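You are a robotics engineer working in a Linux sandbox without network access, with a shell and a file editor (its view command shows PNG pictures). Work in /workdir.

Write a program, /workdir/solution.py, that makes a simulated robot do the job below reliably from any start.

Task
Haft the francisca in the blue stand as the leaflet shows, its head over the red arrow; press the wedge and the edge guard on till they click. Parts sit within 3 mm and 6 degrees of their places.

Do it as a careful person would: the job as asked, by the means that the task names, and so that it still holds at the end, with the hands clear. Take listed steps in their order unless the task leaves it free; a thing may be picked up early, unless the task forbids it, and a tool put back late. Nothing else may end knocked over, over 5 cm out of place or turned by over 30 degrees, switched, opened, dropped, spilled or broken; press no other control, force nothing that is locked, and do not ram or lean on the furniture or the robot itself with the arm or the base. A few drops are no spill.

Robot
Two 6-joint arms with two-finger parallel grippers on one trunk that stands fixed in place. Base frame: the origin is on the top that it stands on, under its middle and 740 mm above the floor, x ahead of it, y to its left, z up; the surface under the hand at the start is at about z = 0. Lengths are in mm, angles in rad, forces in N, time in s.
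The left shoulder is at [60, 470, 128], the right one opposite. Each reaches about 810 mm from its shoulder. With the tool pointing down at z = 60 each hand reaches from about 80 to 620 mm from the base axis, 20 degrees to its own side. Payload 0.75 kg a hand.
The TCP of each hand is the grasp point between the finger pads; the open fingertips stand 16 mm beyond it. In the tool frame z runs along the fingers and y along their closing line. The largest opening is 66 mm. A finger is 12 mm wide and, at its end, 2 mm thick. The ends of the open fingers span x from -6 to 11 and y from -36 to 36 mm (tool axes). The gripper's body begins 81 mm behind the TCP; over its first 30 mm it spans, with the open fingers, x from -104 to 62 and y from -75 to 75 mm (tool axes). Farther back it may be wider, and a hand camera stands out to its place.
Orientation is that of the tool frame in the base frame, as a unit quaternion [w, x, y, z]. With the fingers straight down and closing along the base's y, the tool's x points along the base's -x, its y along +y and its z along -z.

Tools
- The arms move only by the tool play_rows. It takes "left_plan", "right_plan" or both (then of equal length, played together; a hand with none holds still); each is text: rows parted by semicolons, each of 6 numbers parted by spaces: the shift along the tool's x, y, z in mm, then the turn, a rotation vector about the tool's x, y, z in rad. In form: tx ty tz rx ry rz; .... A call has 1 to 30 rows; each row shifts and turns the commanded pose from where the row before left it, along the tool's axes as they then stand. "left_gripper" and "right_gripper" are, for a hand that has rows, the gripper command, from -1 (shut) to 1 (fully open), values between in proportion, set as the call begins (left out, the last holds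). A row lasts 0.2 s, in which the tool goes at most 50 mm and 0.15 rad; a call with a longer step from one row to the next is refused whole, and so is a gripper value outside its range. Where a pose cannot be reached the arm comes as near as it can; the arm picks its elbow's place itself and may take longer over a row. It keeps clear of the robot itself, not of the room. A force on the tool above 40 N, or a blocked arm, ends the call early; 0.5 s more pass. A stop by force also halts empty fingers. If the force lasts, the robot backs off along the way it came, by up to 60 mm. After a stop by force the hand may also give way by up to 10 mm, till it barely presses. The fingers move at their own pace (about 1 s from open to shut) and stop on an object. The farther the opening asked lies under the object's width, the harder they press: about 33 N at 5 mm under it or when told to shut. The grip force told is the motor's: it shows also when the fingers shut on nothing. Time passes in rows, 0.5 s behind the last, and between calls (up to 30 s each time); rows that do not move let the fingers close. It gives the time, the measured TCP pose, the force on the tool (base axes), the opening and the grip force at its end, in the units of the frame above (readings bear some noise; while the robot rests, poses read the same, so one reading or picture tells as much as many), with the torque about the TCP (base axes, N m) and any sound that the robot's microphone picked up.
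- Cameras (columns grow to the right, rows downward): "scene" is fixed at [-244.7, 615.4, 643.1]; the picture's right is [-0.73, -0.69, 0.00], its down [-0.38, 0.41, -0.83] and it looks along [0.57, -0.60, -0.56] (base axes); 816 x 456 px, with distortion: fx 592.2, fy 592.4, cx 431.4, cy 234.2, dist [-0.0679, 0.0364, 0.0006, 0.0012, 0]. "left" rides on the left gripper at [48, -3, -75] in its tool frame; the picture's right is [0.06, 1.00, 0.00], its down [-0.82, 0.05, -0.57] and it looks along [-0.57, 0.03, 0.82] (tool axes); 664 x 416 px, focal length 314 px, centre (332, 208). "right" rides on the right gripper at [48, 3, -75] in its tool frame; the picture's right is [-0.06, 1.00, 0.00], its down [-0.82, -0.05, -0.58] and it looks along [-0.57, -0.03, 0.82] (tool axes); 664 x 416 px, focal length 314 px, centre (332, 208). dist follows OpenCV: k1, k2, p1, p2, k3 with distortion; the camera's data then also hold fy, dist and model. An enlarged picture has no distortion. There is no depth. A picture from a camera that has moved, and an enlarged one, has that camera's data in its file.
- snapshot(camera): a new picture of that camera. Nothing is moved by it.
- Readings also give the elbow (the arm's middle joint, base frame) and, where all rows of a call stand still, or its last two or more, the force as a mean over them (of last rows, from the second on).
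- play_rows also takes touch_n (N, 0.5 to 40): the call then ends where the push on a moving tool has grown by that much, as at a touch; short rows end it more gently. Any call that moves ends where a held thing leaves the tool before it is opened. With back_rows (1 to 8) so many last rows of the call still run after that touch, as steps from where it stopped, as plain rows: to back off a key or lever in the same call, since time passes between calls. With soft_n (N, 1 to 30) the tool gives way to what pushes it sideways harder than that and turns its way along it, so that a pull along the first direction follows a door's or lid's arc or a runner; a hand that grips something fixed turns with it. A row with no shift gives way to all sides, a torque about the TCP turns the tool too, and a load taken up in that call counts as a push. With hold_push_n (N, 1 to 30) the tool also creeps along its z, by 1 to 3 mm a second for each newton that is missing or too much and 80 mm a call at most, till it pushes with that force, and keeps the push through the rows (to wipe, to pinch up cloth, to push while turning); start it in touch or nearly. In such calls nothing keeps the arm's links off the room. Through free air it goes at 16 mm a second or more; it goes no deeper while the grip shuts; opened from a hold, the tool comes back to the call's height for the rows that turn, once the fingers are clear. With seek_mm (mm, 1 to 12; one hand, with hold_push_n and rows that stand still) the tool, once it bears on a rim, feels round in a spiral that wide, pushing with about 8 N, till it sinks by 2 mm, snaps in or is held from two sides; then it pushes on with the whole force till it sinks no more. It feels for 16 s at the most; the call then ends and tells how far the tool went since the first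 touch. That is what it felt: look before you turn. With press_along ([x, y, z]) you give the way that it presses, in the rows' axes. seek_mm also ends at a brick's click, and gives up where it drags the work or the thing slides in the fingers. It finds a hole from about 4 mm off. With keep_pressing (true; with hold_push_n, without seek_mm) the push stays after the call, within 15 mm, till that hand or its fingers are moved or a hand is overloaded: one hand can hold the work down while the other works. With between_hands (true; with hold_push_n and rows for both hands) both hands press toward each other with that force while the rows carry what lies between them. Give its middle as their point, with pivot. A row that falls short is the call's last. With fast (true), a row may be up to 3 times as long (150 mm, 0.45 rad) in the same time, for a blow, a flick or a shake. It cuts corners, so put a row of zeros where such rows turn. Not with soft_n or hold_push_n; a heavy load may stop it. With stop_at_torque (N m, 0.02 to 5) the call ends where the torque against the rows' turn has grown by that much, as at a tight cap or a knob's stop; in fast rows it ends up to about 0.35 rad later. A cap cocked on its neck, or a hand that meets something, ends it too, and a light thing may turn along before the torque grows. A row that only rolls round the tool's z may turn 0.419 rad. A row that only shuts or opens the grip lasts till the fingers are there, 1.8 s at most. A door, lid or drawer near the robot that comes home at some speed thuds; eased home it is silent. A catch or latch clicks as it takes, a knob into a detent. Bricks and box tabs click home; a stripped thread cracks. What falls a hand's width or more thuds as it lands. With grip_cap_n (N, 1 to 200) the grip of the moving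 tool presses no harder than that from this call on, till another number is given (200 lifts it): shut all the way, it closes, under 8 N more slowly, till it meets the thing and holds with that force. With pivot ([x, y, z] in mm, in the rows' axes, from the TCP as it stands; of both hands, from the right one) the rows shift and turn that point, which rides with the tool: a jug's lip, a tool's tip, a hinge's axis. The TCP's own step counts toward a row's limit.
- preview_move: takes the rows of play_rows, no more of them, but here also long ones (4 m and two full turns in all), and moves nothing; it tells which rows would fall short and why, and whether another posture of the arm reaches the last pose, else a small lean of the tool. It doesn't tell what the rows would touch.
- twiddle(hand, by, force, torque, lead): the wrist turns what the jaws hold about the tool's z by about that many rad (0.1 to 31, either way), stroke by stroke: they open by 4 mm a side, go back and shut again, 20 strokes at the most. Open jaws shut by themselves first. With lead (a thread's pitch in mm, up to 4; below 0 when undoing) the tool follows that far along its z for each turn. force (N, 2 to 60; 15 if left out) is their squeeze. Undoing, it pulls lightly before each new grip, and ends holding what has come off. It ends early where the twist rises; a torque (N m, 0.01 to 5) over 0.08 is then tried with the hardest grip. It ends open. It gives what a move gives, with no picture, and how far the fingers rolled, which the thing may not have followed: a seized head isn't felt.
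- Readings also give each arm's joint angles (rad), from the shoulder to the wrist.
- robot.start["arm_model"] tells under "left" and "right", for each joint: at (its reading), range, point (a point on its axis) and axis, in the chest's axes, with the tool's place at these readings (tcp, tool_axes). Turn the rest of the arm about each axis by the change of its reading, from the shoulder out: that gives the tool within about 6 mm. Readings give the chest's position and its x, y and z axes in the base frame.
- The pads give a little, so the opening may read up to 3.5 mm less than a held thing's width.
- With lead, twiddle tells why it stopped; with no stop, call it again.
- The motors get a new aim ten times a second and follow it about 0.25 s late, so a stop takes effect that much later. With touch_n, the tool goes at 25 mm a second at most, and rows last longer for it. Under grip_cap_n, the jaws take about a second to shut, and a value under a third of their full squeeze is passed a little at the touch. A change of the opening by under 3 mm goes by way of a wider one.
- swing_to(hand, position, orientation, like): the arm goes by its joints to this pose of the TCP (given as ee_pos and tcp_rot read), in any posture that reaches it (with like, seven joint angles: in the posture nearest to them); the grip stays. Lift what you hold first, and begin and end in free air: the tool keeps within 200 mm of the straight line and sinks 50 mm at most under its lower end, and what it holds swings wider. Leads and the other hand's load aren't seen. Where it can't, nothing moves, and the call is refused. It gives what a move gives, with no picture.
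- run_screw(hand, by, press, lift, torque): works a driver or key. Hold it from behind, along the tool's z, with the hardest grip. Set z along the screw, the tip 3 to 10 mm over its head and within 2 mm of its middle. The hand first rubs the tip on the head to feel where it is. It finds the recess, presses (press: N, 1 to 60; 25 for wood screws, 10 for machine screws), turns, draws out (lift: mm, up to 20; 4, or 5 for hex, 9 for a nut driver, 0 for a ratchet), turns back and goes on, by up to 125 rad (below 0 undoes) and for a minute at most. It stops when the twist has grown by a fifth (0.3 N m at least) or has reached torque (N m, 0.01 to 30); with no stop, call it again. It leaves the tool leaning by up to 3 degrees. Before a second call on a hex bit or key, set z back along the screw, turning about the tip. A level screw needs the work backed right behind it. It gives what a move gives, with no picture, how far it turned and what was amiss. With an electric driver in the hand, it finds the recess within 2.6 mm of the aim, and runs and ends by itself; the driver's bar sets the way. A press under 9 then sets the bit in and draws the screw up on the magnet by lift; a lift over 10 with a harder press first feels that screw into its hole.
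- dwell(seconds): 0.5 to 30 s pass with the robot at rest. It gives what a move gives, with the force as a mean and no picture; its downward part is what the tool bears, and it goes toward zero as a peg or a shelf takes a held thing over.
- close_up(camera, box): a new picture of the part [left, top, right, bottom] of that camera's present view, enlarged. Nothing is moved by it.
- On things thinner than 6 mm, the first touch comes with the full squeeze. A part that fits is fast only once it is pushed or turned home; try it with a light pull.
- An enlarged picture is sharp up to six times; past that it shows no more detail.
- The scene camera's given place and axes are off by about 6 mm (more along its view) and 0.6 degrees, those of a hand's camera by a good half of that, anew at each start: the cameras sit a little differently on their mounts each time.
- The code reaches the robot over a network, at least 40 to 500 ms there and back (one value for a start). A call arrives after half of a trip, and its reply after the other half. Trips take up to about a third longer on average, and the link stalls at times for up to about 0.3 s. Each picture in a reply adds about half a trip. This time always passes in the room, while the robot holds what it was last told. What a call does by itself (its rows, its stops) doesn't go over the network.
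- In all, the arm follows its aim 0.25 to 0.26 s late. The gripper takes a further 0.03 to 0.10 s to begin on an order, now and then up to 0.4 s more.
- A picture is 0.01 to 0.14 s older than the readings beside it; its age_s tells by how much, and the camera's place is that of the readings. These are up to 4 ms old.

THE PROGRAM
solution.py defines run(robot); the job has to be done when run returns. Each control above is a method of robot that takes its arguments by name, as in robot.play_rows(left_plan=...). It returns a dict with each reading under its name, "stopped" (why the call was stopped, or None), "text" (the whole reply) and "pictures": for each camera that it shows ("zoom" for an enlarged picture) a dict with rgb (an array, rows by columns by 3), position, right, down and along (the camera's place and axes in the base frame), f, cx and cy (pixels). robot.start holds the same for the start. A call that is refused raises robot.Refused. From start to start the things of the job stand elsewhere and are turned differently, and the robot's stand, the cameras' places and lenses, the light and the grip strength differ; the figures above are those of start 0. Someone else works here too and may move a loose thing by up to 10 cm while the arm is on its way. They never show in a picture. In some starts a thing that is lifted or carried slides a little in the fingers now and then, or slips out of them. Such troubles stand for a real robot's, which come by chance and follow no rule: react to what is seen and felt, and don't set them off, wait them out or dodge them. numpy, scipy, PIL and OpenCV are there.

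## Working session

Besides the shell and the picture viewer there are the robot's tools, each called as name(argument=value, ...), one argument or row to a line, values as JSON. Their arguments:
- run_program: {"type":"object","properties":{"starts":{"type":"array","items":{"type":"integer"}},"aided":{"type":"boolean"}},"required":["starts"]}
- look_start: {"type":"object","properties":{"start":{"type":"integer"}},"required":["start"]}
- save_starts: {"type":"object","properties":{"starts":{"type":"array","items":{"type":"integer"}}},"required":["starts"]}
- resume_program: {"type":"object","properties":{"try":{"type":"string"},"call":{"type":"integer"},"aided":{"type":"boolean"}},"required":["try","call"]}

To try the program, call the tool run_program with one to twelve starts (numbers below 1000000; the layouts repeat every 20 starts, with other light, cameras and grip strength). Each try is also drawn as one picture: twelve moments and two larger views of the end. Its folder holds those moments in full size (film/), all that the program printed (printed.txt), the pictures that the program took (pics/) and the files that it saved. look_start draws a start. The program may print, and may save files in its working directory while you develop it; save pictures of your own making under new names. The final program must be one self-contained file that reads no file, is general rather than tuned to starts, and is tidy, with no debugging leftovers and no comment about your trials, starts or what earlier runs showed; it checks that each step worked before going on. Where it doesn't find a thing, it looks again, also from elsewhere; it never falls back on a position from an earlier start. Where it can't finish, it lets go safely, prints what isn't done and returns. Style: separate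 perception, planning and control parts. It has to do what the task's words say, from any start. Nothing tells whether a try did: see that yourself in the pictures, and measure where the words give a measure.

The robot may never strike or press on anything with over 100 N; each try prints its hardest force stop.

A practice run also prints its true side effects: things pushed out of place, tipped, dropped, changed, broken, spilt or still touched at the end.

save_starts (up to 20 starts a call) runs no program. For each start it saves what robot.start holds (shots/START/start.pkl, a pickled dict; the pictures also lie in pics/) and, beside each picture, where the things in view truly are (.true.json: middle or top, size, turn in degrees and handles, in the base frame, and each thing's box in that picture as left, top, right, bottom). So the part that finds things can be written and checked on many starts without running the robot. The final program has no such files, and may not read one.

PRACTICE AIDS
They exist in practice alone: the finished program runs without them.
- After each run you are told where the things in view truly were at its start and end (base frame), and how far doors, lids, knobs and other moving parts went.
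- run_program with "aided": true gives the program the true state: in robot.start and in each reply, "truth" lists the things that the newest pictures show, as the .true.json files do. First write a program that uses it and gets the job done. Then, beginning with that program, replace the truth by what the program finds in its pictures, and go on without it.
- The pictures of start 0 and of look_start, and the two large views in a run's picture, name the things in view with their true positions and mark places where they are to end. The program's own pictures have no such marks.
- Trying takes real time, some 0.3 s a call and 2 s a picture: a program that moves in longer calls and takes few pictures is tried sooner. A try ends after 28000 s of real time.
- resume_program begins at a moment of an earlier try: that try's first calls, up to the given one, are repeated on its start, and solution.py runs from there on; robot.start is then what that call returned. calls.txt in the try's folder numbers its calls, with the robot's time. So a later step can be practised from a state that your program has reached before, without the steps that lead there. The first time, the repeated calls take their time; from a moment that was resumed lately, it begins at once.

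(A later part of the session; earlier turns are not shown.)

```bash
cd /workdir/dev; cat src/h_grasp.py
```

```text
LEAST_ROOM = 2.0


def pinches(kind):
    """Where the pads may hold a part: point, closing direction, width, how deep in the jaws, cost."""
    if kind == "head":
        return ([((x, 0, 28), Y, 17.9 - 0.124 * x, deep, abs(x - 44) / 15 + (6 - deep) / 10)
                 for x in (44, 50, 56) for deep in (0, 3, 6)]
                + [(NECK[:3, 3], NECK[:3, 2], 26, deep, 2.5 - deep / 3) for deep in (-4, -2, 0)])
    if kind == "wedge":
        return ([((x, 0, 37), Y, 6.3, deep, 1.5 + abs(x) / 4) for x, deep in ((0, 0), (5, -3), (-5, -3))]
                + [((0, y, 36), X, 20, deep, 1.0 - deep / 8) for y in (-4, 0, 4) for deep in (-5, 0)])
    if kind == "guard":
        return ([((x, 0, z), Y, 14.8, 0, abs(x) / 15 + z / 10) for x in (-20, 0, 20) for z in (0, 5)]
                + [((x, y, 0), Z, 27.6, 0, 2.0 + abs(x) / 15) for x in (-20, 0, 20) for y in (-4, 4)])
    a, b = MESHES[kind].high[:2] if kind != "haft" else (15, 10.9)
    spots = {"haft": [(z, deep, abs(z - 150) / 40 + cost) for z in (90, 120, 150, 180, 228)
                      for deep, cost in ((8, 0), (2, 0.6), (-3, 3))],
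             "ring": [(s * z, deep, cost) for z, deep, cost in ((4.3, 1, 0), (4.5, 0, 0.8), (5.8, 0, 2.5)) for s in (1, -1)],
             "collar": [(z, deep, abs(z) / 12 + (2 - deep) / 2) for z in (-9, -3, 3, 9) for deep in (2, -1)],
             "grip": [(z, deep, abs(z) / 30 + (5 - deep) / 5) for z in (-36, -18, 0, 18, 36) for deep in (5, 0)]}[kind]
    rolling = {"haft": 8.0, "ring": 0.0}.get(kind, 3.0)
    return [((0, 0, z), rot_z(turn)[:, 0], 2 * np.hypot(a * np.cos(turn), b * np.sin(turn)), deep,
             cost + rolling * np.sin(2 * turn) ** 6 + 0.8 * np.sin(2 * turn) ** 2 + 0.2 * np.cos(turn) ** 2)
            for turn in np.arange(12) * 15 * DEG for z, deep, cost in spots]


@functools.cache
def grasps(kind):
    """Tool poses in a part's frame at which it can be held, with their widths and costs."""
    quarter = np.array([0, 12, 24, 34, 45, 55, 68, 80] + [37] * (kind == "ring"))
    angles = np.unique(np.r_[quarter, 180 - quarter, 180 + quarter, 360 - quarter, 90, 270] % 360) * DEG
    tools, widths, costs = [], [], []
    for point, closing, width, deep, cost in pinches(kind):
        for y in (closing, -closing):
            x = Z if abs(y[2]) < 0.9 else unit(X - y[0] * y)
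            tools.append(pose(point, np.c_[x, y, cross(x, y)] @ rot_y(angles)) @ pose(deep * Z - PAD))
            widths += [width] * len(angles)
            costs += [cost] * len(angles)
    tools, widths, costs = np.vstack(tools), np.array(widths), np.array(costs)
    fits = hand_clearance(tools, widths + 7, SOLIDS[kind]) > 1.5
    fits &= clearance(apply(inv(tools), PART_POINTS[kind]), [FINGER_RAIL, *GRIPPER_SOLIDS]) > 2
    return tools[fits], widths[fits], costs[fits]


def crowding(room):
    """The cost of working with this much room."""
    return np.where(room < LEAST_ROOM, np.inf, np.maximum(18 - room, 0) / 6 + np.maximum(6 - room, 0) * 1.5)


def awkwardness(q):
    return np.where(joint_room(q) < 0, np.inf, np.maximum(0.25 - joint_room(q), 0) * 4)


def screen(side, tools, opening, solids):
    """The cost of each tool pose taken by itself."""
    cost = awkwardness(inverse(side, tools))
    able = np.isfinite(cost)
    if able.any():
        cost[able] += crowding(hand_clearance(tools[able], opening[able], solids, True))
    return cost


def way_room(side, corners, opening, solids):
    """The least room on the tool's straight ways from corner to corner, and their cost."""
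    q = inverse(side, np.vstack([line(a, b, 12) for a, b in zip(corners, corners[1:])]))
    room = arm_clearance(side, q, opening, solids, fine=True).min() if smooth(q) else -FAR
    return room, awkwardness(q).max() + crowding(room)


class Carry:
    """A hand, its grasp of a part (as turned by one of its symmetries) and the goal: a spot, or else its seat."""

    def __init__(self, part, spot, side=None, symmetry=None, grasp=None, width=0.0):
        self.part, self.spot, self.side, self.symmetry, self.grasp, self.width = part, spot, side, symmetry, grasp, width
        self.opening, self.back, self.lean, self.cost = OPEN, 0.0, pose(), np.inf

    @property
    def gates(self):
        return self.part.gates if self.spot is None else []

    @property
    def hover(self):
        return (self.gates or [10.0])[0] + 30

    @property
    def out(self):
        """The direction from which the part comes to its goal."""
        return self.goal(1)[:3, 3] - self.goal(0)[:3, 3]

    def goal(self, short):
        """The part's pose this far short of its goal."""
        return self.part.seat(short) if self.spot is None else shifted(self.spot, short * Z)

    def tool(self, short):
        return self.goal(short) @ (self.lean if short < min(self.gates, default=0) - 15 else pose()) @ self.grasp

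    def mouth(self, t):
        """Points of the part's leading end, for a pose of it."""
        return apply(t, [(x, 0, self.part.mesh.low[2]) for x in ((-40, 40) if self.part.kind == "guard" else (0,))])

    def miss(self):
        """How far the part is short of its goal, how far its leading end is off the way there, and its turn."""
        goal, out = self.goal(0), self.out
        shifts = self.mouth(self.part.t) - self.mouth(goal)
        return shifts.mean(0) @ out, np.linalg.norm(cross(shifts, out), axis=1).max(), distance(goal, self.part.t)[1]

    def threaded(self):
        """Whether the part is so far on or in the haft that it stays there, and is better taken anew than drawn back."""
        short, off, _ = self.miss()
        depth, play = (12, 5) if self.part.kind == "wedge" else (18, 10)
        return self.part.kind not in ("haft", "guard") and self.spot is None and short < self.gates[-1] - depth and off < play

    def pick_corners(self, start):
        tool = start @ self.grasp
        return [tool @ pose(-self.back * Z), tool, shifted(tool, (self.back + 20) * Z)]

    def place_corners(self, short=0.0):
        return [self.tool(self.hover), self.tool(max(min(self.gates, default=0) - 16, short)), self.tool(short),
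                self.tool(short) @ pose(-self.back * Z)]

    def pick_room(self, start, solids):
        """The room and cost of the pick, which should begin well clear of the part itself."""
        corners = self.pick_corners(start)
        room, cost = way_room(self.side, corners, self.opening, solids)
        return room, cost + max(13 - hand_clearance(corners[0], self.opening, self.part.solids(start)), 0) / 2

    def place_room(self, solids, short=0.0):
        return way_room(self.side, self.place_corners(short), self.width + 10, solids)

    def choose_approach(self, start, solids):
        """Settles how wide the hand opens and from how far it comes. Returns the cost of the whole carry."""
        found = [(np.inf, 0.0, OPEN)]
        for self.back, cost in ((50.0, 0.0), (28.0, 1.0)):
            cost += self.place_room(solids)[1] if min(found)[0] > 3 else np.inf
            for self.opening, extra in ((self.width + 22, 0.0), (self.width + 11, 0.7)) if cost < np.inf else ():
                found.append((cost + extra + self.pick_room(start, solids)[1], self.back, self.opening))
        cost, self.back, self.opening = min(found)
        return cost

    def choose_lean(self, solids):
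        """Lets a ring lean within its play where that gives the hand more room. Returns the room that must be had."""
        found, short = [], 8.0 * (self.part.kind == "wedge")
        for angle in (0, 2, -2, 4, -4) if self.part.kind == "ring" and self.gates else (0,):
            self.lean = pose(rot=exp_rot(self.grasp[:3, 1] * angle * DEG))
            room = self.place_room(solids, short)[0]
            found.append((min(room, 12) - abs(angle) / 2, room, self.lean))
        _, room, self.lean = max(found, key=first)
        return room


def distrust(part, side, tools):
    """The cost of picking a part up much as in a carry that has failed."""
    return sum(1.5 * ((tools[..., :3, :3] * tool[:3, :3]).sum((-2, -1)) > 2.85)
               * (np.linalg.norm(tools[..., :3, 3] - tool[:3, 3], axis=-1) < 35)
               for hand, tool in part.failed_picks if hand == side)


def plan_carry(part, start, spot, solids, limit=np.inf):
    """The best hand and grasp that pick a part up at start and take it to a spot or its seat, or None."""
    (tools, widths, costs), options, blank = grasps(part.kind), [], Carry(part, spot)
    for side in HANDS:
        picks = costs + awkwardness(inverse(side, start @ tools)) + distrust(part, side, start @ tools)
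        able = np.nonzero((picks < limit) & ((start @ tools)[:, 2, 2] < -0.1))[0]
        picks[able] += screen(side, start @ tools[able], widths[able] + 10, solids)
        able = able[picks[able] < limit]
        for symmetry in SYMMETRIES[part.kind]:
            holds = symmetry @ tools[able]
            cost = picks[able] + screen(side, blank.goal(0) @ holds, widths[able] + 10, solids)
            cost += awkwardness(inverse(side, blank.goal(blank.hover) @ holds))
            options += [(c, side, symmetry, i) for c, i in zip(cost, able) if c < limit]
    best = None
    for rough, side, symmetry, i in sorted(options, key=first)[:60]:
        if best and rough > best.cost + 0.5:
            break
        carry = Carry(part, spot, side, symmetry, symmetry @ tools[i], widths[i])
        carry.cost = costs[i] + distrust(part, side, start @ tools[i]) + carry.choose_approach(start @ symmetry, solids)
        if carry.cost < (best.cost if best else limit):
            best = carry
    return best


class Planner:
    """Chooses the next thing to carry: a part to its seat, or one that is awkward or in the way to a better spot."""

    EASY = 5.5
    STAGES = {"haft": [LYING], "ring": [UPRIGHT], "grip": [UPRIGHT], "collar": [UPRIGHT],
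              "head": [LYING, LYING.T], "wedge": [LYING], "guard": [UPRIGHT, ON_END]}

    def __init__(self, world):
        self.world = world

    def later(self, part):
        return self.world.parts[self.world.parts.index(part) + 1:]

    def solids_at_turn(self, part, but=None):
        """The solids as they will stand when a part's turn has come."""
        earlier = self.world.parts[:self.world.parts.index(part)]
        return (self.world.fixed_solids() + [s for p in earlier for s in p.solids(p.t if p.fitted else p.seat())]
                + [s for p in self.later(part) if p is not but for s in p.solids()])

    def direct(self, part, start=None, but=None, limit=np.inf):
        return plan_carry(part, part.t if start is None else start, None, self.solids_at_turn(part, but), limit)

    def blockers(self, part):
        """The later parts that lie on a part or on its way into its seat."""
        poses = [*shifted(part.t, np.outer(np.arange(8, 70, 8), Z)), *line(part.seat(part.gates[0] + 30), part.seat())]
        points = apply(np.array(poses), PART_POINTS[part.kind]).reshape(-1, 3)
        return [other for other in self.later(part) if other.kind not in PLACES and clearance(points, other.solids()) < 3]

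    def spots(self, part, solids):
        """Some free spots of the table within easy reach, those near the part first."""
        world, grid = self.world, spread(40, 560, -440, 440, 25, 27, 45)
        room = distances(grid, solids, 110.0)
        reach = np.min([np.abs(np.linalg.norm(grid - SHOULDER[side], axis=1) - 400) for side in HANDS], 0)
        merit = np.minimum(room, 60 + part.mesh.radius) - np.maximum(reach - 50, 0) / 2 - np.linalg.norm(grid - part.t[:3, 3], axis=1) / 30
        able = (room > 30) & (world.ground(grid) == 0) & (np.linalg.norm(grid - world.stand.t[:3, 3], axis=1) > 140)
        found = []
        for spot in grid[able][np.argsort(-merit[able])]:
            if len(found) < 8 and all(np.linalg.norm(spot - other) > 80 for other in found):
                found.append(spot * [1, 1, 0])
        return found

    def set_downs(self, part, rests):
        """Poses in which a part can be set down on the table."""
        yaws = np.array([0, 90, 45, 135, 180, 270, 225, 315])[:8 if part.kind in PLACES else 4] * DEG
        solids = [solid for solid in self.world.solids([part]) if solid is not TABLE]
        for spot, rest, yaw in itertools.product(self.spots(part, solids), rests, yaws):
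            rot = rot_z(yaw) @ rest
            t = pose(spot - rot @ part.mesh.middle * [1, 1, 0] - (part.mesh.v @ rot[2]).min() * Z, rot)
            points = apply(t, PART_POINTS[part.kind])
            if clearance(points, solids) > 10 and points[:, 0].min() > -20:
                yield t

    def staging(self, part, limit=np.inf):
        """The carry to a spot from which the part is easiest to fit, if both moves cost less than limit."""
        best, solids = None, self.world.solids([part])
        for count, spot in enumerate(self.set_downs(part, self.STAGES[part.kind])):
            carry = plan_carry(part, part.t, spot, solids, limit)
            onward = carry and self.direct(part, spot, limit=limit)
            if onward:
                best, limit = carry, max(carry.cost, onward.cost)
            if best and limit < self.EASY - 2.5 + count / 8:
                break
        return best

    def find_spot(self, carry):
        """Gives a carry a spot that suits the grasp as it is: in a steady pose, or else as the part is held."""
        part, solids = carry.part, self.world.solids([carry.part])
        steady = [rest @ symmetry[:3, :3] for rest in self.STAGES[part.kind] for symmetry in SYMMETRIES[part.kind]]
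        for rests, drop in ((steady, 0), (steady, 6), ([part.t[:3, :3]], 0), (steady, 14), ([part.t[:3, :3]], 14)):
            for spot in self.set_downs(part, rests):
                carry.spot = shifted(spot, drop * Z)
                if carry.place_room(solids)[0] > 5:
                    return True
        return False

    def choose_ring(self, part):
        """Gives the first of the rings' seats to the ring that is easier to fit there."""
        for other in self.later(part):
            if other.kind == part.kind:
                costs = [self.direct(part, t, other) for t in (part.t, other.t)]
                if costs[1] and (not costs[0] or costs[1].cost < costs[0].cost - 0.5):
                    part.trade_places(other)

    def next_carry(self, part):
        """The carry that brings a part nearer to its seat, or None."""
        direct, blockers = self.direct(part), self.blockers(part)
        cost = direct.cost if direct else np.inf
        if cost < self.EASY and not blockers:
            return direct
        near = [other for other in self.later(part) if other.kind not in PLACES and other not in blockers
                and min(clearance(t[None, :3, 3], other.solids(), 200.0) for t in (part.t, part.seat())) < 160]
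        blockers += [other for other in near if self.direct(part, but=other, limit=cost - 1.5)]
        for other in blockers + [part] + (near if direct is None else []):
            carry = other.moves < 2 + 2 * (direct is None) and self.staging(other, cost - 1 if other is part else np.inf)
            if carry:
                return carry
        return direct


def camera_tools(arm, target, ranges, pitches, headings):
    """Tool poses from which a hand's camera has the target a little above the finger tips' line."""
    rots = tool_rot(*np.array(list(itertools.product(headings, pitches))).T)
    sight = arm.mount.t[:3, :3] @ unit([0, -0.2, 1])
    return np.vstack([pose(target - rots @ (arm.mount.t[:3, 3] + r * sight), rots) for r in ranges])


def viewpoints(arm, sights, solids, across=None, along=None, rise=0.0, ranges=(190, 240, 300)):
    """Tool poses for looking at some points, best first: clear, across or along a line, and from high enough."""
    target, side = np.mean(sights, 0), arm.side
    tools = camera_tools(arm, target, ranges, np.arange(35, 101, 13) * DEG, np.arange(-180, 180, 15) * DEG)
    q = inverse(side, tools)
    tools, q = tools[joint_room(q) > 0.05], q[joint_room(q) > 0.05]
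    if not len(q):
        return []
    room = arm_clearance(side, q, OPEN, solids)
    tools, q, room = tools[room > 18], q[room > 18], room[room > 18]
    if not len(q):
        return []
    eyes = (tools @ arm.mount.t)[:, :3, 3]
    rays = np.array(sights)[None] - eyes[:, None]
    between = eyes[:, None, None] + rays[:, :, None] * np.linspace(0.2, 0.85, 14)[:, None]
    spans = np.linalg.norm(target - eyes, axis=1)
    cost = 4 * (clearance(between, [solid for solid in solids if solid is not UNSEEN_THINGS]) < 3).mean(1)
    cost += (FAR - room) / 12 + spans / 300 + awkwardness(q) + 0.1 * np.abs(q - arm.posture).sum(1)
    cost += 6 * np.maximum(rise - (eyes - target)[:, 2] / spans, 0) * (rise > 0)
    for direction, weight in ((across, 3), (along, -4)):
        if direction is not None:
            cost += weight * ((target - eyes) @ unit(direction) / spans) ** 2
    return list(tools[np.argsort(cost)])
```

```bash
cd /workdir/dev; cat src/m_handle.py src/n_job.py
```

```text
class Handler:
    """Does one carry: picks the part up, takes it to its goal, lets go and checks the outcome."""

    LAG, THIN_BITE = 7.0, 3.0

    def __init__(self, world, eyes, arms, planner, carry):
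        self.world, self.eyes, self.arms, self.planner, self.carry = world, eyes, arms, planner, carry
        self.part, self.side, self.arm = carry.part, carry.side, arms[carry.side]
        self.pinch, self.watched, self.likeness, self.heard = carry.grasp, False, np.inf, len(world.sounds)
        self.picks, self.first_width = [(carry.side, carry.part.t @ carry.symmetry @ carry.grasp)], carry.width
        self.twist_unsure = self.part.kind == "haft" and bool(self.part.failed_picks)

    def run(self):
        make_room(self.arms, self.side)
        if self.pick():
            if self.carry.spot is None:
                self.fit()
            else:
                self.set_down()

    def solids(self):
        return self.world.solids([self.part])

    def lose(self, why):
        self.part.put(self.part.t)
        self.part.known = self.part.examined = False
        raise Trouble("the %s %s" % (self.part.kind, why))

    # Picking up

    def sight(self, view):
        """Measures the part where it lies in a view of the hand's own camera."""
        part, hand, bodies = self.part, self.arm.state.node, self.world.bodies()
        before, guesses = hand.t, nudges(part)
        fit = self.eyes.measure([view], [part], [part.node])
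        if likeness(fit, part, bodies) < LEAST_LIKENESS[part.kind] + (0.2 if part.failed_picks else 0.08):
            hand.t = before
            self.eyes.locate_hand(self.side, view)
            before = hand.t
            best_guess([view], part, guesses, bodies)
            fit = self.eyes.measure([view], [part], [part.node])
        if likeness(fit, part, bodies) < LEAST_LIKENESS[part.kind] or fit.support(part) < 0.35:
            hand.t = before
            part.put(guesses[0])
            self.lose("is not where it was thought to be")
        self.eyes.learn(fit)

    def examine(self):
        """Looks at a tube's oval or the wedge's taper, since only these tell how such a part is turned."""
        part = self.part
        end = max(apply(part.t, np.outer((part.mesh.high[2], part.mesh.low[2]), Z)), key=lambda point: point[2])
        axis = part.t[:3, 0 if part.kind == "wedge" else 2]
        tools = viewpoints(self.arm.state, [end], self.world.solids(), along=axis, ranges=(150, 190, 240))
        self.arm.travel(*tools[:6])
        view = self.eyes.zoom(self.side, apply(part.t, part.mesh.v), 25)
        upright = abs(part.t[2, 2]) > np.cos(DEG)
        part.put(part.t, mm=[3, 3, 0.5 if upright else 2], deg=[0.5, 0.5, 12] if upright else 8)
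        best_guess([view], part, lookalikes(part), self.world.bodies())
        self.sight(view)
        part.put(part.t, mm=[2, 2, 0.5 if upright else 2], deg=[0.5, 0.5, 0.8] if upright else 1.5)
        part.examined = True

    def pick(self):
        """Takes the part and lifts it. Returns False where a close look calls for another plan."""
        part, arm, carry = self.part, self.arm, self.carry
        part.relabel(carry.symmetry)
        start, solids = part.t, self.planner.solids_at_turn(part) if carry.spot is None else self.solids()

        def as_planned():
            return (distance(start, part.t)[1] < 20 * DEG
                    and carry.pick_room(part.t, solids)[1] < carry.pick_room(start, solids)[1] + 4)

        arm.grip(carry.opening)
        if part.kind in (*TUBES, "wedge") and not part.examined:
            self.examine()
            if not as_planned():
                return False
        arm.travel(carry.pick_corners(part.t)[0])
        self.sight(self.eyes.view(self.side))
        if not as_planned():
            return False
        if distance(arm.state.t, carry.pick_corners(part.t)[0])[0] > 6:
            arm.go(carry.pick_corners(part.t)[0])
        arm.go(part.t @ carry.grasp @ pose(-22 * Z))
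        self.sight(self.eyes.view(self.side))
        if part.kind == "wedge" and abs(part.t[2, 1]) > 0.9:
            self.pinch = inv(part.t) @ shifted(part.t @ self.pinch, -self.THIN_BITE * Z)
        self.take()
        arm.go(shifted(arm.state.t, (carry.back + 20) * Z), 5.0 if part.kind in PLACES else 10.0, free=False)
        self.check_hold([self.eyes.view(self.side)])
        return True

    def take(self):
        part, arm, carry = self.part, self.arm, self.carry
        tool, part.examined = part.t @ self.pinch, False
        arm.go(tool @ pose(-8 * Z), 10.0)
        arm.go(tool, 6.0)
        arm.settle(tool, 1.2, 2)
        arm.grip(0)
        if part.kind == "haft" and abs(arm.state.width + 1.5 - HAFT_THICKNESS) < 2 < carry.width - HAFT_THICKNESS:
            self.follow_roll()
        if not max(carry.width - 5, SHUT) < arm.state.width < carry.width + (2 if part.kind in TUBES else 5):
            self.lose("is not between the fingers as it should be")
        arm.state.hold(part)
        carry.grasp, self.first_width = inv(part.node.t), arm.state.width

    def follow_roll(self):
        """Takes the haft to have rolled till the pads hold its flat sides, whichever way round suits its goal better."""
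        part, carry, tool, found = self.part, self.carry, self.arm.state.t, []
        for closing in (tool[:3, 1], -tool[:3, 1]):
            t = pose(part.t[:3, 3], turn_onto(part.t[:3, 1], closing) @ part.t[:3, :3])
            carry.grasp, carry.width = inv(t) @ tool, HAFT_THICKNESS
            found.append((carry.place_room(self.solids())[0], t))
        part.put(max(found, key=first)[1])
        self.pinch = inv(part.t) @ tool

    def check_hold(self, views):
        """Finds how the part lies in the fingers, looking farther afield unless it shows as well as before."""
        part, others, single = self.part, self.world.bodies(), len(views) == 1
        score = likeness(Fit(views, [part], [part.node], (5, 2.5, 1.2), others), part, others)
        if score < (0.7 if single else self.likeness - 0.06):
            score = best_guess(views, part, slips(part, self.arm.state.t), others, favour=0.15 if single else 0.03)
        self.likeness, self.carry.grasp = np.inf if single else score, inv(part.node.t)
        if score < 0.35:
            raise Trouble("the %s cannot be made out in the fingers" % part.kind)

    # Setting down

    def set_down(self):
        """Puts the part on the carry's spot, or on another one if the grasp does not suit that."""
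        part, arm, carry = self.part, self.arm, self.carry
        for _ in range(3):
            suits = carry.spot is not None and carry.place_room(self.solids())[0] > LEAST_ROOM
            if not suits and not self.planner.find_spot(carry):
                raise Trouble("there is no spot for the " + part.kind)
            if distance(arm.state.t, carry.tool(carry.hover))[0] < 12:
                break
            arm.travel(carry.tool(carry.hover))
            self.check_hold([self.eyes.view(self.side)])
        arm.go(carry.tool(8), 10.0)
        self.press(4.0, -1, -15)
        self.release()
        part.put(carry.spot, mm=[3, 3, 1], deg=[0.5, 0.5, 3])
        part.moves += 1
        self.sight(self.eyes.view(self.side))

    def press(self, lag, start, end):
        """Goes on in short steps, toward the goal and past it, till the part lags this far behind, strays or clicks."""
        for short in np.arange(start, end, -4.0):
            self.arm.follow([self.carry.tool(short)], 3.0, free=False)
            reached, off, _ = self.carry.miss()
            if reached - short > lag or off > 8 or self.clicked():
                return

    def clicked(self):
        sounds = [sound for sound in self.world.sounds[self.heard:] if sound in ("snap", "pop")]
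        return self.part.kind in CLICKING and sounds[-1:] == ["snap"]

    def release(self):
        with contextlib.suppress(Trouble):
            self.arm.relax()
        self.arm.state.let_go()
        self.back_off(max(self.arm.state.width, self.carry.width - 1) + 11)

    def back_off(self, opening):
        self.arm.grip(opening)
        self.arm.go(self.arm.state.t @ pose(-self.carry.back * Z), 12.0)

    # Fitting

    def watch(self, across=None):
        """Brings the other hand's camera to where it sees the part's way in from another side."""
        other = self.arms[OTHER[self.side]]
        with contextlib.suppress(Trouble):
            other.travel(*watch_tools(other.state, self.carry, self.solids(), across)[:6])
            self.watched = True
            self.eyes.locate_hand(other.side, self.eyes.view(other.side))

    def views(self, points):
        """The hand's own view, and enlarged ones of these points from the watching hand and the scene camera."""
        cameras = [OTHER[self.side]] * self.watched + ["scene"]
        return [self.eyes.view(self.side)] + [self.eyes.zoom(camera, points, 30) for camera in cameras]

    def measure(self, gate):
        """Measures the part in the fingers against the things that it goes on."""
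        part, carry, bases = self.part, self.carry, self.world.fitted_parts()
        points = np.vstack([carry.mouth(carry.goal(gate + d)) for d in (-20, 30)])
        views, nodes = self.views(points), [body.node for body in [part] + bases]
        if part.kind in OVALS and (self.twist_unsure or self.first_width - self.arm.state.width > 1.2):
            part.doubt_twist(15)
        elif part.kind in TUBES:
            part.doubt_twist(3.5)
        self.eyes.measure(views, bases, [])
        self.check_hold(views[:2])
        fit = self.eyes.measure(views, [part] + bases, nodes)
        blind = blind_line(fit, views, part, bases + self.world.fixtures, points.mean(0), carry.out)
        if blind is not None and self.watched:
            views[1:] = [view.freeze(Node(view.t, 1.5, 0.3)) for view in views[1:]]
            self.watch(blind)
            views.append(self.eyes.zoom(OTHER[self.side], points, 30))
            self.eyes.measure(views, bases, [])
            fit = self.eyes.measure(views, [part] + bases, nodes)
        self.eyes.learn(fit)
        if part.kind == "guard" and spine_evidence(part, views[1:2]) < -0.5:
            part.relabel(HALF_TURNS[2])
        carry.grasp = inv(part.node.t)
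        self.check_room()

    def check_room(self):
        if self.carry.choose_lean(self.solids()) < 1:
            raise Trouble("the %s does not lie in the fingers as it should" % self.part.kind)

    def align(self, gate):
        """Holds the part just before an opening, and corrects it till it is seen to be in line."""
        carry = self.carry
        for _ in range(4):
            tool = carry.tool(gate + 14)
            self.arm.go(tool, 8.0)
            self.measure(gate)
            shift, turn = distance(tool, carry.tool(gate + 14))
            if shift < 3 and turn < 3 * DEG:
                break
        for count, short in enumerate((9, 5, 12, 8, 4, 10, 6, 3)):
            _, off, turn = carry.miss()
            if off < 1.0 + 0.2 * count and turn < (2 + 0.3 * count) * DEG:
                return
            self.arm.go(carry.tool(gate + short), 5.0)
        raise Trouble("the %s cannot be brought in line" % self.part.kind)

    def advance(self, end, speed):
        """Moves the part along its way in, and tells whether it got to the end."""
        carry = self.carry
        for _ in range(10):
            short = max(carry.miss()[0] - 40, end)
            self.arm.go(carry.tool(short), speed, free=False)
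            if carry.miss()[0] - short > self.LAG and not self.work_loose(max(carry.miss()[0] - self.LAG - 4, end)):
                return False
            if short == end and carry.miss()[0] - end <= self.LAG:
                return True
        return False

    def work_loose(self, short):
        """Circles a part that has caught under a light push, an oval also twisted either way, till it gets there."""
        part, carry = self.part, self.carry
        circle = turn_onto(Z, carry.out) @ rot_z(np.arange(17) * np.pi / 4) @ X * np.r_[np.linspace(1.5, 4, 16), 0][:, None]
        for twist in (0, 6, -12, 6) if part.kind in OVALS else (0,):
            part.node.t = part.node.prior = part.node.t @ pose(rot=rot_z(twist * DEG))
            carry.grasp = inv(part.node.t)
            self.arm.follow(shifted(carry.tool(short), circle), 1.5, free=False)
            if carry.miss()[0] - short <= self.LAG:
                return True
        self.twist_unsure = True
        return False

    def enter(self):
        """Threads the part through its openings, and tells whether it got to just short of its seat."""
        for gate in self.carry.gates:
            if gate != self.carry.gates[0] and not self.advance(gate + 22, 12.0):
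                return False
            for _ in range(3):
                self.align(gate)
                if self.advance(max(gate - 12, 10), 4.0):
                    break
            else:
                return False
        return self.part.kind in CLICKING or self.advance(7, 12.0)

    def withdraw(self):
        short, off, _ = self.carry.miss()
        if short < self.carry.hover - 10 and off < 15:
            self.arm.go(shifted(self.arm.state.t, (self.carry.hover - short) * self.carry.out), 8.0, free=False)

    def press_home(self, effort):
        """Presses the part onto its seat, and tells whether it got there."""
        if self.part.kind in CLICKING:
            self.press(16 + 8 * effort, -1, -45)
            return self.clicked()
        self.press(4 + 4 * effort, -1, -25)
        return True

    def straighten(self):
        """Swings the head to where it belongs, by the guard that is fast on it."""
        head = self.part.base
        if self.part.kind == "guard" and abs(head.twist()) > 1.5 * DEG:
            head.node.t = head.node.prior = head.node.t @ pose(rot=rot_z(-head.twist()))
            self.arm.go(self.carry.tool(0), 4.0, free=False)

    def inspect(self):
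        """Measures the part on its base, and tells whether it is there at all."""
        part, bodies = self.part, [self.part] + self.world.fitted_parts()
        views = self.views(apply(part.seat(), part.mesh.v[part.mesh.v[:, 2] < 100]))
        part.mount()
        self.eyes.measure(views, bodies[1:], [])
        best_guess(views, part, misfits(part), bodies, favour=0.12 if part.kind == "haft" else 0.05)
        if part.kind == "guard":
            part.base.node.t = part.base.node.t @ part.node.prior @ inv(part.home)
            part.mount()
        fit = self.eyes.measure(views, bodies, [body.node for body in bodies])
        if likeness(fit, part, bodies) > LEAST_LIKENESS[part.kind]:
            self.eyes.learn(fit)
            return True
        part.mount()
        return self.clicked()

    def sits(self, leeway):
        part, short = self.part, self.carry.miss()[0]
        if part.kind in CLICKING:
            return self.clicked() and (part.kind == "wedge" or abs(part.base.twist()) < (2.5 + leeway) * DEG)
        return abs(short) < 2 + leeway / 2 and abs(part.twist()) < ((4 if part.kind in TUBES else 2.5) + leeway) * DEG

    def verify(self):
        """Checks that the part sits as it should, and takes it again to set it right if it does not."""
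        part, carry = self.part, self.carry
        for count in range(4):
            if not self.inspect():
                self.lose("is not to be seen in its place")
            if self.sits(count):
                return part.accept()
            if count < 3:
                self.arm.travel(part.t @ self.pinch @ pose(-carry.back * Z))
                self.take()
                if not self.clicked():
                    self.arm.go(carry.tool(max(carry.miss()[0], 0) + 4), 4.0, free=False)
                    self.advance(5, 6.0)
                    self.press_home(count + 1)
                self.straighten()
                self.release()
        part.fitted = self.clicked()
        raise Trouble("the %s does not go home" % part.kind)

    def fit(self):
        self.check_room()
        self.withdraw()
        self.arm.travel(self.carry.tool(self.carry.hover))
        self.watch()
        for effort in range(3):
            if self.enter() and self.press_home(effort) or self.carry.threaded():
                self.straighten()
                self.release()
                return self.verify()
        raise Trouble("the %s catches on its way in" % self.part.kind)

    # After trouble

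    def recover(self):
        """Leaves the hand empty and clear, with the part put down, fitted after all, or noted as missing."""
        part, arm, carry = self.part, self.arm, self.carry
        part.failed_picks += self.picks
        self.picks = []
        if arm.state.held:
            arm.grip(0)
        if arm.state.held and arm.state.width >= SHUT and not self.clicked() and not carry.threaded():
            if carry.spot is None:
                self.withdraw()
            make_room(self.arms, self.side)
            self.set_down()
        elif arm.state.held:
            in_line = carry.spot is None and carry.miss()[1] < 15
            self.release()
            part.known = False
            if in_line:
                self.verify()
        elif distance(arm.state.t, part.t @ self.pinch)[0] < carry.back - 10:
            self.back_off(carry.opening)

    def abandon(self):
        """As a last resort, lowers the part straight down till it rests on something and lets go."""
        part, height = self.part, apply(self.part.t, self.part.mesh.v)[:, 2].min()
        if self.arm.state.held:
            self.carry.spot = shifted(part.t, -height * Z)
            with contextlib.suppress(Trouble):
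                self.press(4.0, height, -15)
            self.release()
            part.known = False


# ======================================================================================
# The job
# ======================================================================================

class Job:
    """Takes the parts in the leaflet's order, till all are fitted or the troubles are too many."""

    MOST_CARRIES, MOST_TROUBLES, MOST_REPEATS = 40, 16, 4

    def __init__(self, robot):
        reading = robot.dwell(seconds=1.0)
        pictures = {side: robot.snapshot(camera=side)["pictures"][side] for side in HANDS}
        self.world = world = World(reading, {**pictures, "scene": robot.start["pictures"]["scene"]})
        self.eyes, self.arms = Eyes(robot, world), {side: Arm(robot, world, side) for side in HANDS}
        self.survey, self.planner = Survey(world, self.eyes, self.arms), Planner(world)
        self.prepared, self.troubles = False, collections.Counter()
        for side in HANDS:
            self.eyes.find_mount(side, self.eyes.view(side, pictures[side]))

    def pending(self):
        return [part for part in self.world.parts if not part.fitted]

    def attempt(self, action):
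        """Does a step, and tells whether it worked. Whatever goes wrong, the robot must still be made safe."""
        try:
            action()
        except Exception as trouble:
            print("Trouble:", trouble)
            self.troubles[str(trouble)] += 1
            return False
        return True

    def next_carry(self):
        """At first the moves that clear the way for any part, then those for the part whose turn it is."""
        for part in [] if self.prepared else self.pending():
            self.planner.choose_ring(part)
            carry = self.planner.next_carry(part)
            if carry and carry.spot is not None:
                return carry
        self.prepared, part = True, self.pending()[0]
        self.planner.choose_ring(part)
        for self.world.keep_outs in (WIDE_KEEP_OUTS, TIGHT_KEEP_OUTS):
            carry = self.planner.next_carry(part)
            if carry:
                return carry
        part.known = False
        raise Trouble("no hand can take the %s from where it lies" % part.kind)

    def advance(self):
        """Finds what is missing and does one carry, which ends with empty hands."""
        if not self.survey.calibrated:
            self.survey.explore()
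        for part in self.pending():
            if not part.known:
                self.survey.find_again(part)
        carry = self.next_carry()
        self.survey.remember(carry.part)
        handler = Handler(self.world, self.eyes, self.arms, self.planner, carry)
        for action in (handler.run, handler.recover, handler.recover, handler.abandon):
            if self.attempt(action):
                break

    def assemble(self):
        for _ in range(self.MOST_CARRIES):
            counts = self.troubles.values()
            if not self.pending() or sum(counts) >= self.MOST_TROUBLES or max(counts, default=0) >= self.MOST_REPEATS:
                break
            self.attempt(self.advance)

    def finish(self):
        """Takes the hands away and tells what is left to do."""
        for side in HANDS:
            self.attempt(functools.partial(make_room, self.arms, side))
        left = [part.kind for part in self.world.parts
                if not part.fitted or part.kind in ("haft", "head") and abs(part.twist()) > 6 * DEG]
        print("Not done: " + ", ".join(left) if left else "The francisca is hafted.")


def run(robot):
    job = Job(robot)
    job.assemble()
    job.finish()
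```

```bash
cd /workdir/dev; cat src/k_control.py src/g_plan.py
```

```text
# ======================================================================================
# Control
# ======================================================================================

class Trouble(Exception):
    """A step did not work."""


class Joints:
    """How far each soft joint's aim has to lie from the angle that is wanted of it."""

    SAG = np.array([0, 0.62, 0.6, 0.8, 0.36, 0]) * DEG / 300
    LOAD = np.array([0, 0.51, 0.5, 1.6, 1.3, 0]) * DEG / 300
    FRICTION = np.array([0.3, 0.12, 0.17, 0.12, 0.12, 0.31]) * DEG
    WEIGHT = {"head": 1.0, "haft": 0.25}

    def __init__(self, state):
        self.state, self.bias, self.drag, self.lead = state, np.zeros(6), np.zeros(6), np.zeros(6)

    def aim(self, q, lead):
        """The aim for angles q, with lead (-1 to 1) the way in which each joint is to overcome its friction."""
        side, held = self.state.side, self.state.held
        _, fore, tool = arm_frames(side, q)
        slopes = jacobian(side, q)
        elbow, wrist = (slopes[2] + cross(slopes[3:].T, point - tool[:3, 3])[:, 2]
                        for point in (fore[:3, 3], tool[:3, 3] - HAND_LENGTH * tool[:3, 2]))
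        lever = np.r_[0, 0.6 * wrist[1:3] + 0.4 * slopes[2, 1:3] + [0.35 * elbow[1], 0], slopes[2, 3:]]
        sag = self.SAG * lever + self.LOAD * slopes[2] * (self.WEIGHT.get(held.kind, 0) if held else 0)
        return q + sag + self.bias + lead * np.maximum(self.FRICTION + 0.5 * np.abs(sag) + self.drag, 0)

    def aims(self, path):
        keep = np.exp(-np.abs(path[-1] - self.state.q).max() / 0.5)
        self.bias, self.drag, at, aims = self.bias * keep, self.drag * keep, self.state.q, []
        for q in path:
            moves = (np.abs(q - at) > 0.08 * DEG) | ((q - at) * self.lead > 0)
            self.lead, at = np.where(moves, np.sign(q - at), 0), np.where(moves, q, at)
            aims.append(self.aim(at, self.lead))
        return aims

    def learn(self, wanted):
        short = np.abs(self.lead) * np.clip(wanted - self.state.q, -DEG, DEG)
        self.bias += 0.5 * short
        self.drag += 0.3 * short * self.lead


class Arm:
    """Drives one arm so that its tool truly gets where it is sent."""

    def __init__(self, robot, world, side):
        self.robot, self.world, self.side, self.state = robot, world, side, world.arms[side]
        self.joints = Joints(self.state)
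        self.aim, self.aim_known = self.joints.aim(self.state.q, 0), False

    def note(self, reply):
        self.world.update(reply)
        self.world.sounds += re.findall(r"[a-z]+", str(reply.get("heard") or ""))
        return reply

    def anchor(self):
        """Tells the robot the commanded pose outright, which a stop leaves known only roughly."""
        if not self.aim_known:
            t, q = forward(self.side, self.aim), self.aim
            x, y, z, w = Rotation.from_matrix(t[:3, :3]).as_quat()
            with contextlib.suppress(self.robot.Refused):
                self.note(self.robot.swing_to(hand=self.side, position=t[:3, 3].tolist(), orientation=[w, x, y, z],
                                              like=[*q[:2].tolist(), 0.0, *q[2:].tolist()]))
                self.aim_known = True

    def play(self, aims, speed):
        """Sends joint aims as rows of at most this length."""
        dense = np.vstack([joint_line(a, b, 0.01)[1:] for a, b in zip([self.aim, *aims], aims)])
        tools = forward(self.side, np.vstack([self.aim, dense]))
        shifts = np.linalg.norm(np.diff(tools[:, :3, 3], axis=0), axis=1)
        turns = Rotation.from_matrix(np.swapaxes(tools[:-1, :3, :3], 1, 2) @ tools[1:, :3, :3]).magnitude()
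        way = np.cumsum(np.maximum(shifts / speed, turns / min(0.11, speed / 250)))
        marks = np.unique(np.r_[np.searchsorted(way, np.arange(1, way[-1])), len(way) - 1])
        marks = np.r_[marks, marks[-1], marks[-1]]
        for k in range(0, len(marks), 30):
            q = np.vstack([self.aim, dense[marks[k:k + 30]]])
            t = forward(self.side, q)
            rows = ";".join(" ".join("%.5f" % v for v in gap(a, b)) for a, b in zip(t, t[1:]))
            reply = self.note(self.robot.play_rows(**{self.side + "_plan": rows}))
            self.aim = q[-1]
            if reply["stopped"] or "out of reach" in reply["text"]:
                self.aim, self.aim_known = self.joints.aim(self.state.q, 0), False
                raise Trouble("the %s arm was stopped: %s" % (self.side, reply["stopped"] or "out of reach"))
            if self.state.held and self.state.width < SHUT:
                raise Trouble("the %s has slipped out of the fingers" % self.state.held.kind)

    def follow(self, tools, speed, free=True):
        """Takes the tool through true poses. In free air the joints' ways are learnt from where it ends."""
        path = self.state.calibration.joints(np.asarray(tools))
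        self.play(self.joints.aims(path), speed)
        if free:
            self.joints.learn(path[-1])

    def go(self, t, speed=15.0, free=True):
        """Moves the tool straight to t."""
        self.follow(line(self.state.t, t)[1:], speed, free)

    def settle(self, t, mm=1.0, tries=3):
        """Corrects the tool's pose till it is this near to t."""
        for _ in range(tries):
            shift, turn = distance(self.state.t, t)
            if shift > mm or turn > mm * DEG:
                self.go(t, 8.0)

    def relax(self):
        """Leaves the arm where it is, pressing on nothing."""
        self.joints.lead = np.zeros(6)
        self.play([self.joints.aim(self.state.q, 0)], 8.0)

    def grip(self, opening):
        command = float(np.clip(2 * opening / OPEN - 1, -1, 1))
        self.note(self.robot.play_rows(**{self.side + "_plan": "0 0 0 0 0 0", self.side + "_gripper": command}))

    def obstacles(self):
        return self.world.solids(but=[self.state.held]) + self.world.arms[OTHER[self.side]].solids()

    def route(self, t):
        state, held = self.state, self.state.held
        load = apply(held.node.t, PART_POINTS[held.kind]) if held else None
        return Router(self.side, state.width, self.obstacles(), load).route(state.posture, inverse(self.side, t))

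    def travel(self, *goals):
        """Takes the tool to the first of the goals to which there is a clear way."""
        q = next((q for q in map(self.route, goals) if q is not None), None)
        if q is None:
            raise Trouble("the %s arm finds no clear way" % self.side)
        self.anchor()
        self.follow(forward(self.side, q[1:]), 22.0 if self.state.held else 36.0)

    def park(self, place=PARKS[0]):
        if distance(self.state.t, park_tool(self.side, *place))[0] > 60:
            self.travel(park_tool(self.side, *place))
        if self.state.width < OPEN - 5 and not self.state.held:
            self.grip(OPEN)


def make_room(arms, side):
    """Gets the other arm out of this one's way, if need be by parking this one first."""
    try:
        arms[OTHER[side]].park()
    except Trouble:
        arms[side].park()
        arms[OTHER[side]].park()


# ======================================================================================
# Planning
# ======================================================================================

def finger_points():
    """Points on the finger at +y, as it stands when shut."""
    sections = [(16, -1, 8.8, 0, 1.3), (-34, -16, 19.3, 3.4, 21.7), (-49, -26, 32, 2.5, 26), (-81, -22, 25, 2.5, 26)]
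    z, *limits = np.array(sections[::-1]).T
    points = []
    for at in (16, 12, 8, 3, -2, -8, -14, -21, -28, -35, -42, -49, -59, -70):
        x0, x1, y0, y1 = (np.interp(at, z, limit) for limit in limits)
        points += [(x, y, at) for x in np.linspace(x0, x1, 3 if at > -25 else 4) for y in (y0, y1)]
    return np.array(points)


FINGER_POINTS = finger_points()
LINK_POINTS = [np.vstack([solid.surface(spacing) for solid in solids])
               for solids, spacing in ((UPPER_ARM_SOLIDS[1:], 45), (FOREARM_SOLIDS, 40), (GRIPPER_SOLIDS, 19))]
PART_POINTS = {kind: np.vstack([solid.surface(10) for solid in solids]) for kind, solids in SOLIDS.items()}
FAR = 30.0


def distances(points, solids, far=FAR):
    """Each point's least distance from the solids, up to far."""
    flat = points.reshape(-1, 3)
    least = np.full(len(flat), far)
    columns, low, high = np.ascontiguousarray(flat.T), flat.min(0), flat.max(0)
    for solid in solids:
        reach = np.abs(solid.t[:3, :3]) @ solid.half + far
        a, b = solid.t[:3, 3] - reach, solid.t[:3, 3] + reach
        if (a < high).all() and (b > low).all():
            near = np.nonzero((columns[2] < b[2]) & (columns[1] > a[1]) & (columns[1] < b[1])
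                              & (columns[0] > a[0]) & (columns[0] < b[0]) & (columns[2] > a[2]))[0]
            least[near] = np.minimum(least[near], solid.distance(flat[near]))
    return least.reshape(points.shape[:-1])


def clearance(points, solids, far=FAR):
    return distances(points, solids, far).min(-1)


def hand_clearance(tools, opening, solids, fine=False):
    """The room left round a hand. In fine work a little room at the finger tips counts for more."""
    finger = FINGER_POINTS + np.multiply.outer(opening, Y / 2)[..., None, :]
    gain = np.interp(FINGER_POINTS[:, 2], [-30, 12], [1.2, 4]) if fine else 1.0
    room = np.minimum(*((distances(apply(tools, finger * [1, s, 1]), solids) * gain).min(-1) for s in (1, -1)))
    return np.minimum(room, clearance(apply(tools, LINK_POINTS[2]), solids))


def arm_clearance(side, q, opening, solids, load=None, fine=False):
    """The room left round a whole arm, with the points of its load (tool axes), in these postures."""
    upper, fore, tool = arm_frames(side, q)
    links = np.concatenate([apply(upper, LINK_POINTS[0]), apply(fore, LINK_POINTS[1])], -2)
    room = np.minimum(hand_clearance(tool, opening, solids, fine), clearance(links, solids, FAR + 5) - 5)
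    front = LINK_POINTS[2][LINK_POINTS[2][:, 2] > -150]
    if load is not None:
        room = np.minimum(room, clearance(apply(tool, load), solids))
        front = np.vstack([front, load[::4]])
    own = np.minimum(clearance(apply(inv(fore) @ tool, front), FOREARM_SOLIDS[:2]) * 3,
                     clearance(apply(inv(upper) @ tool, front), UPPER_ARM_SOLIDS))
    return np.where(joint_room(q) < 0, -FAR, np.minimum(room, own))


def line(a, b, spacing=10.0):
    """Poses on the straight way from a to b, both included."""
    turn = log_rot(a[:3, :3].T @ b[:3, :3])
    count = int(max(np.linalg.norm(b[:3, 3] - a[:3, 3]), 200 * np.linalg.norm(turn)) / spacing) + 2
    return np.array([pose(a[:3, 3] + s * (b[:3, 3] - a[:3, 3]), a[:3, :3] @ exp_rot(s * turn))
                     for s in np.linspace(0, 1, count)])


def joint_line(a, b, spacing=0.05):
    return np.linspace(a, b, int(np.abs((b - a) * [1, 1, 0.8, 0.5, 0.5, 0.4]).max() / spacing) + 2)


def smooth(q):
    """Whether the joints follow a row of near poses without a leap or a limit."""
    return joint_room(q).min() >= 0 and np.abs(np.diff(q, axis=0)).max(initial=0) < 0.22


class Router:
    """Finds a way of one arm, in its joints, that keeps clear of the solids."""

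    MARGIN = 27.0
    SHIFTS = np.array([np.outer(np.arange(0, 161, 10), unit(d)) for d in itertools.product((-1, 0, 1), repeat=3) if any(d)])

    def __init__(self, side, opening, solids, load=None):
        self.room = functools.partial(arm_clearance, side, opening=opening, solids=solids, load=load)
        self.side, self.random = side, np.random.default_rng(0)

    def free(self, a, b):
        """Whether a leg keeps the margin, which shrinks to the room that there is at the way's ends."""
        q = joint_line(a, b)
        need = np.min([room - 1 + 60 * np.abs(q - end).max(1) for end, room in self.ends], 0)
        return bool((self.room(q) >= np.minimum(need, self.margin)).all())

    def route(self, start, goal):
        if self.room(goal[None])[0] < -5:
            return None
        start = np.clip(start, JOINT_LOW, JOINT_HIGH)
        for self.margin, legs in ((self.MARGIN, 0), (16.0, 0), (16.0, 3)):
            out, into = self.way_out(start, legs), self.way_out(goal, legs)[::-1]
            a, b = out[-1], into[0]
            self.ends = list(zip((a, b), self.room(np.array([a, b]))))
            corners = [a, b] if self.free(a, b) else self.search(a, b)
            if corners:
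                corners = out[:-1] + self.shorten(corners) + into[1:]
                return np.vstack([joint_line(a, b) for a, b in zip(corners, corners[1:])])
        return None

    def way_out(self, q, legs):
        """Postures that lead from a tight spot to more room, in straight legs that lose hardly any."""
        path = [q]
        for _ in range(legs):
            ways = inverse(self.side, shifted(forward(self.side, path[-1]), self.SHIFTS))
            rooms = self.room(ways.reshape(-1, 6)).reshape(ways.shape[:2])
            able = np.minimum.accumulate(rooms, 1) > rooms[:, :1] - 1.5
            able &= np.maximum.accumulate(np.abs(np.diff(ways, axis=1, prepend=ways[:, :1])).max(2), 1) < 0.22
            merit = np.where(able, np.minimum(rooms, self.MARGIN), -np.inf) - 0.05 * np.arange(rooms.shape[1])
            k, steps = np.unravel_index(merit.argmax(), merit.shape)
            path += list(ways[k, 1:steps + 1])
        return path

    def search(self, start, goal):
        """Grows a tree from either end, at first by lifting and backing the hand, till they meet."""
        trees = [[[start]], [[goal]]]
        hints = [(k, inverse(self.side, shifted(t, up * Z - back * t[:3, 2])))
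                 for up, back in ((90, 0), (40, 70), (180, 40), (0, 120), (260, 0))
                 for k, t in enumerate(forward(self.side, np.array([start, goal])))]
        for n in range(400):
            k, q = hints[n] if n < len(hints) else (n % 2, None)
            branch = trees[k][0]
            if q is None:
                branch = trees[k][self.random.integers(len(trees[k]))]
                q = branch[-1] + self.random.normal(size=6) * [0.35, 0.3, 0.35, 0.7, 0.5, 0.7]
            q = np.clip(q, JOINT_LOW, JOINT_HIGH)
            if self.room(q[None])[0] < self.margin or not self.free(branch[-1], q):
                continue
            trees[k].append(branch + [q])
            for other in sorted(trees[1 - k], key=lambda path: np.abs(path[-1] - q).sum())[:3]:
                if self.free(q, other[-1]):
                    return (trees[k][-1] + other[::-1])[::1 - 2 * k]
        return None

    def shorten(self, corners):
        kept, i = [corners[0]], 0
        while i < len(corners) - 1:
            i = next(j for j in range(len(corners) - 1, i, -1) if j == i + 1 or self.free(corners[i], corners[j]))
            kept.append(corners[i])
        return kept
```

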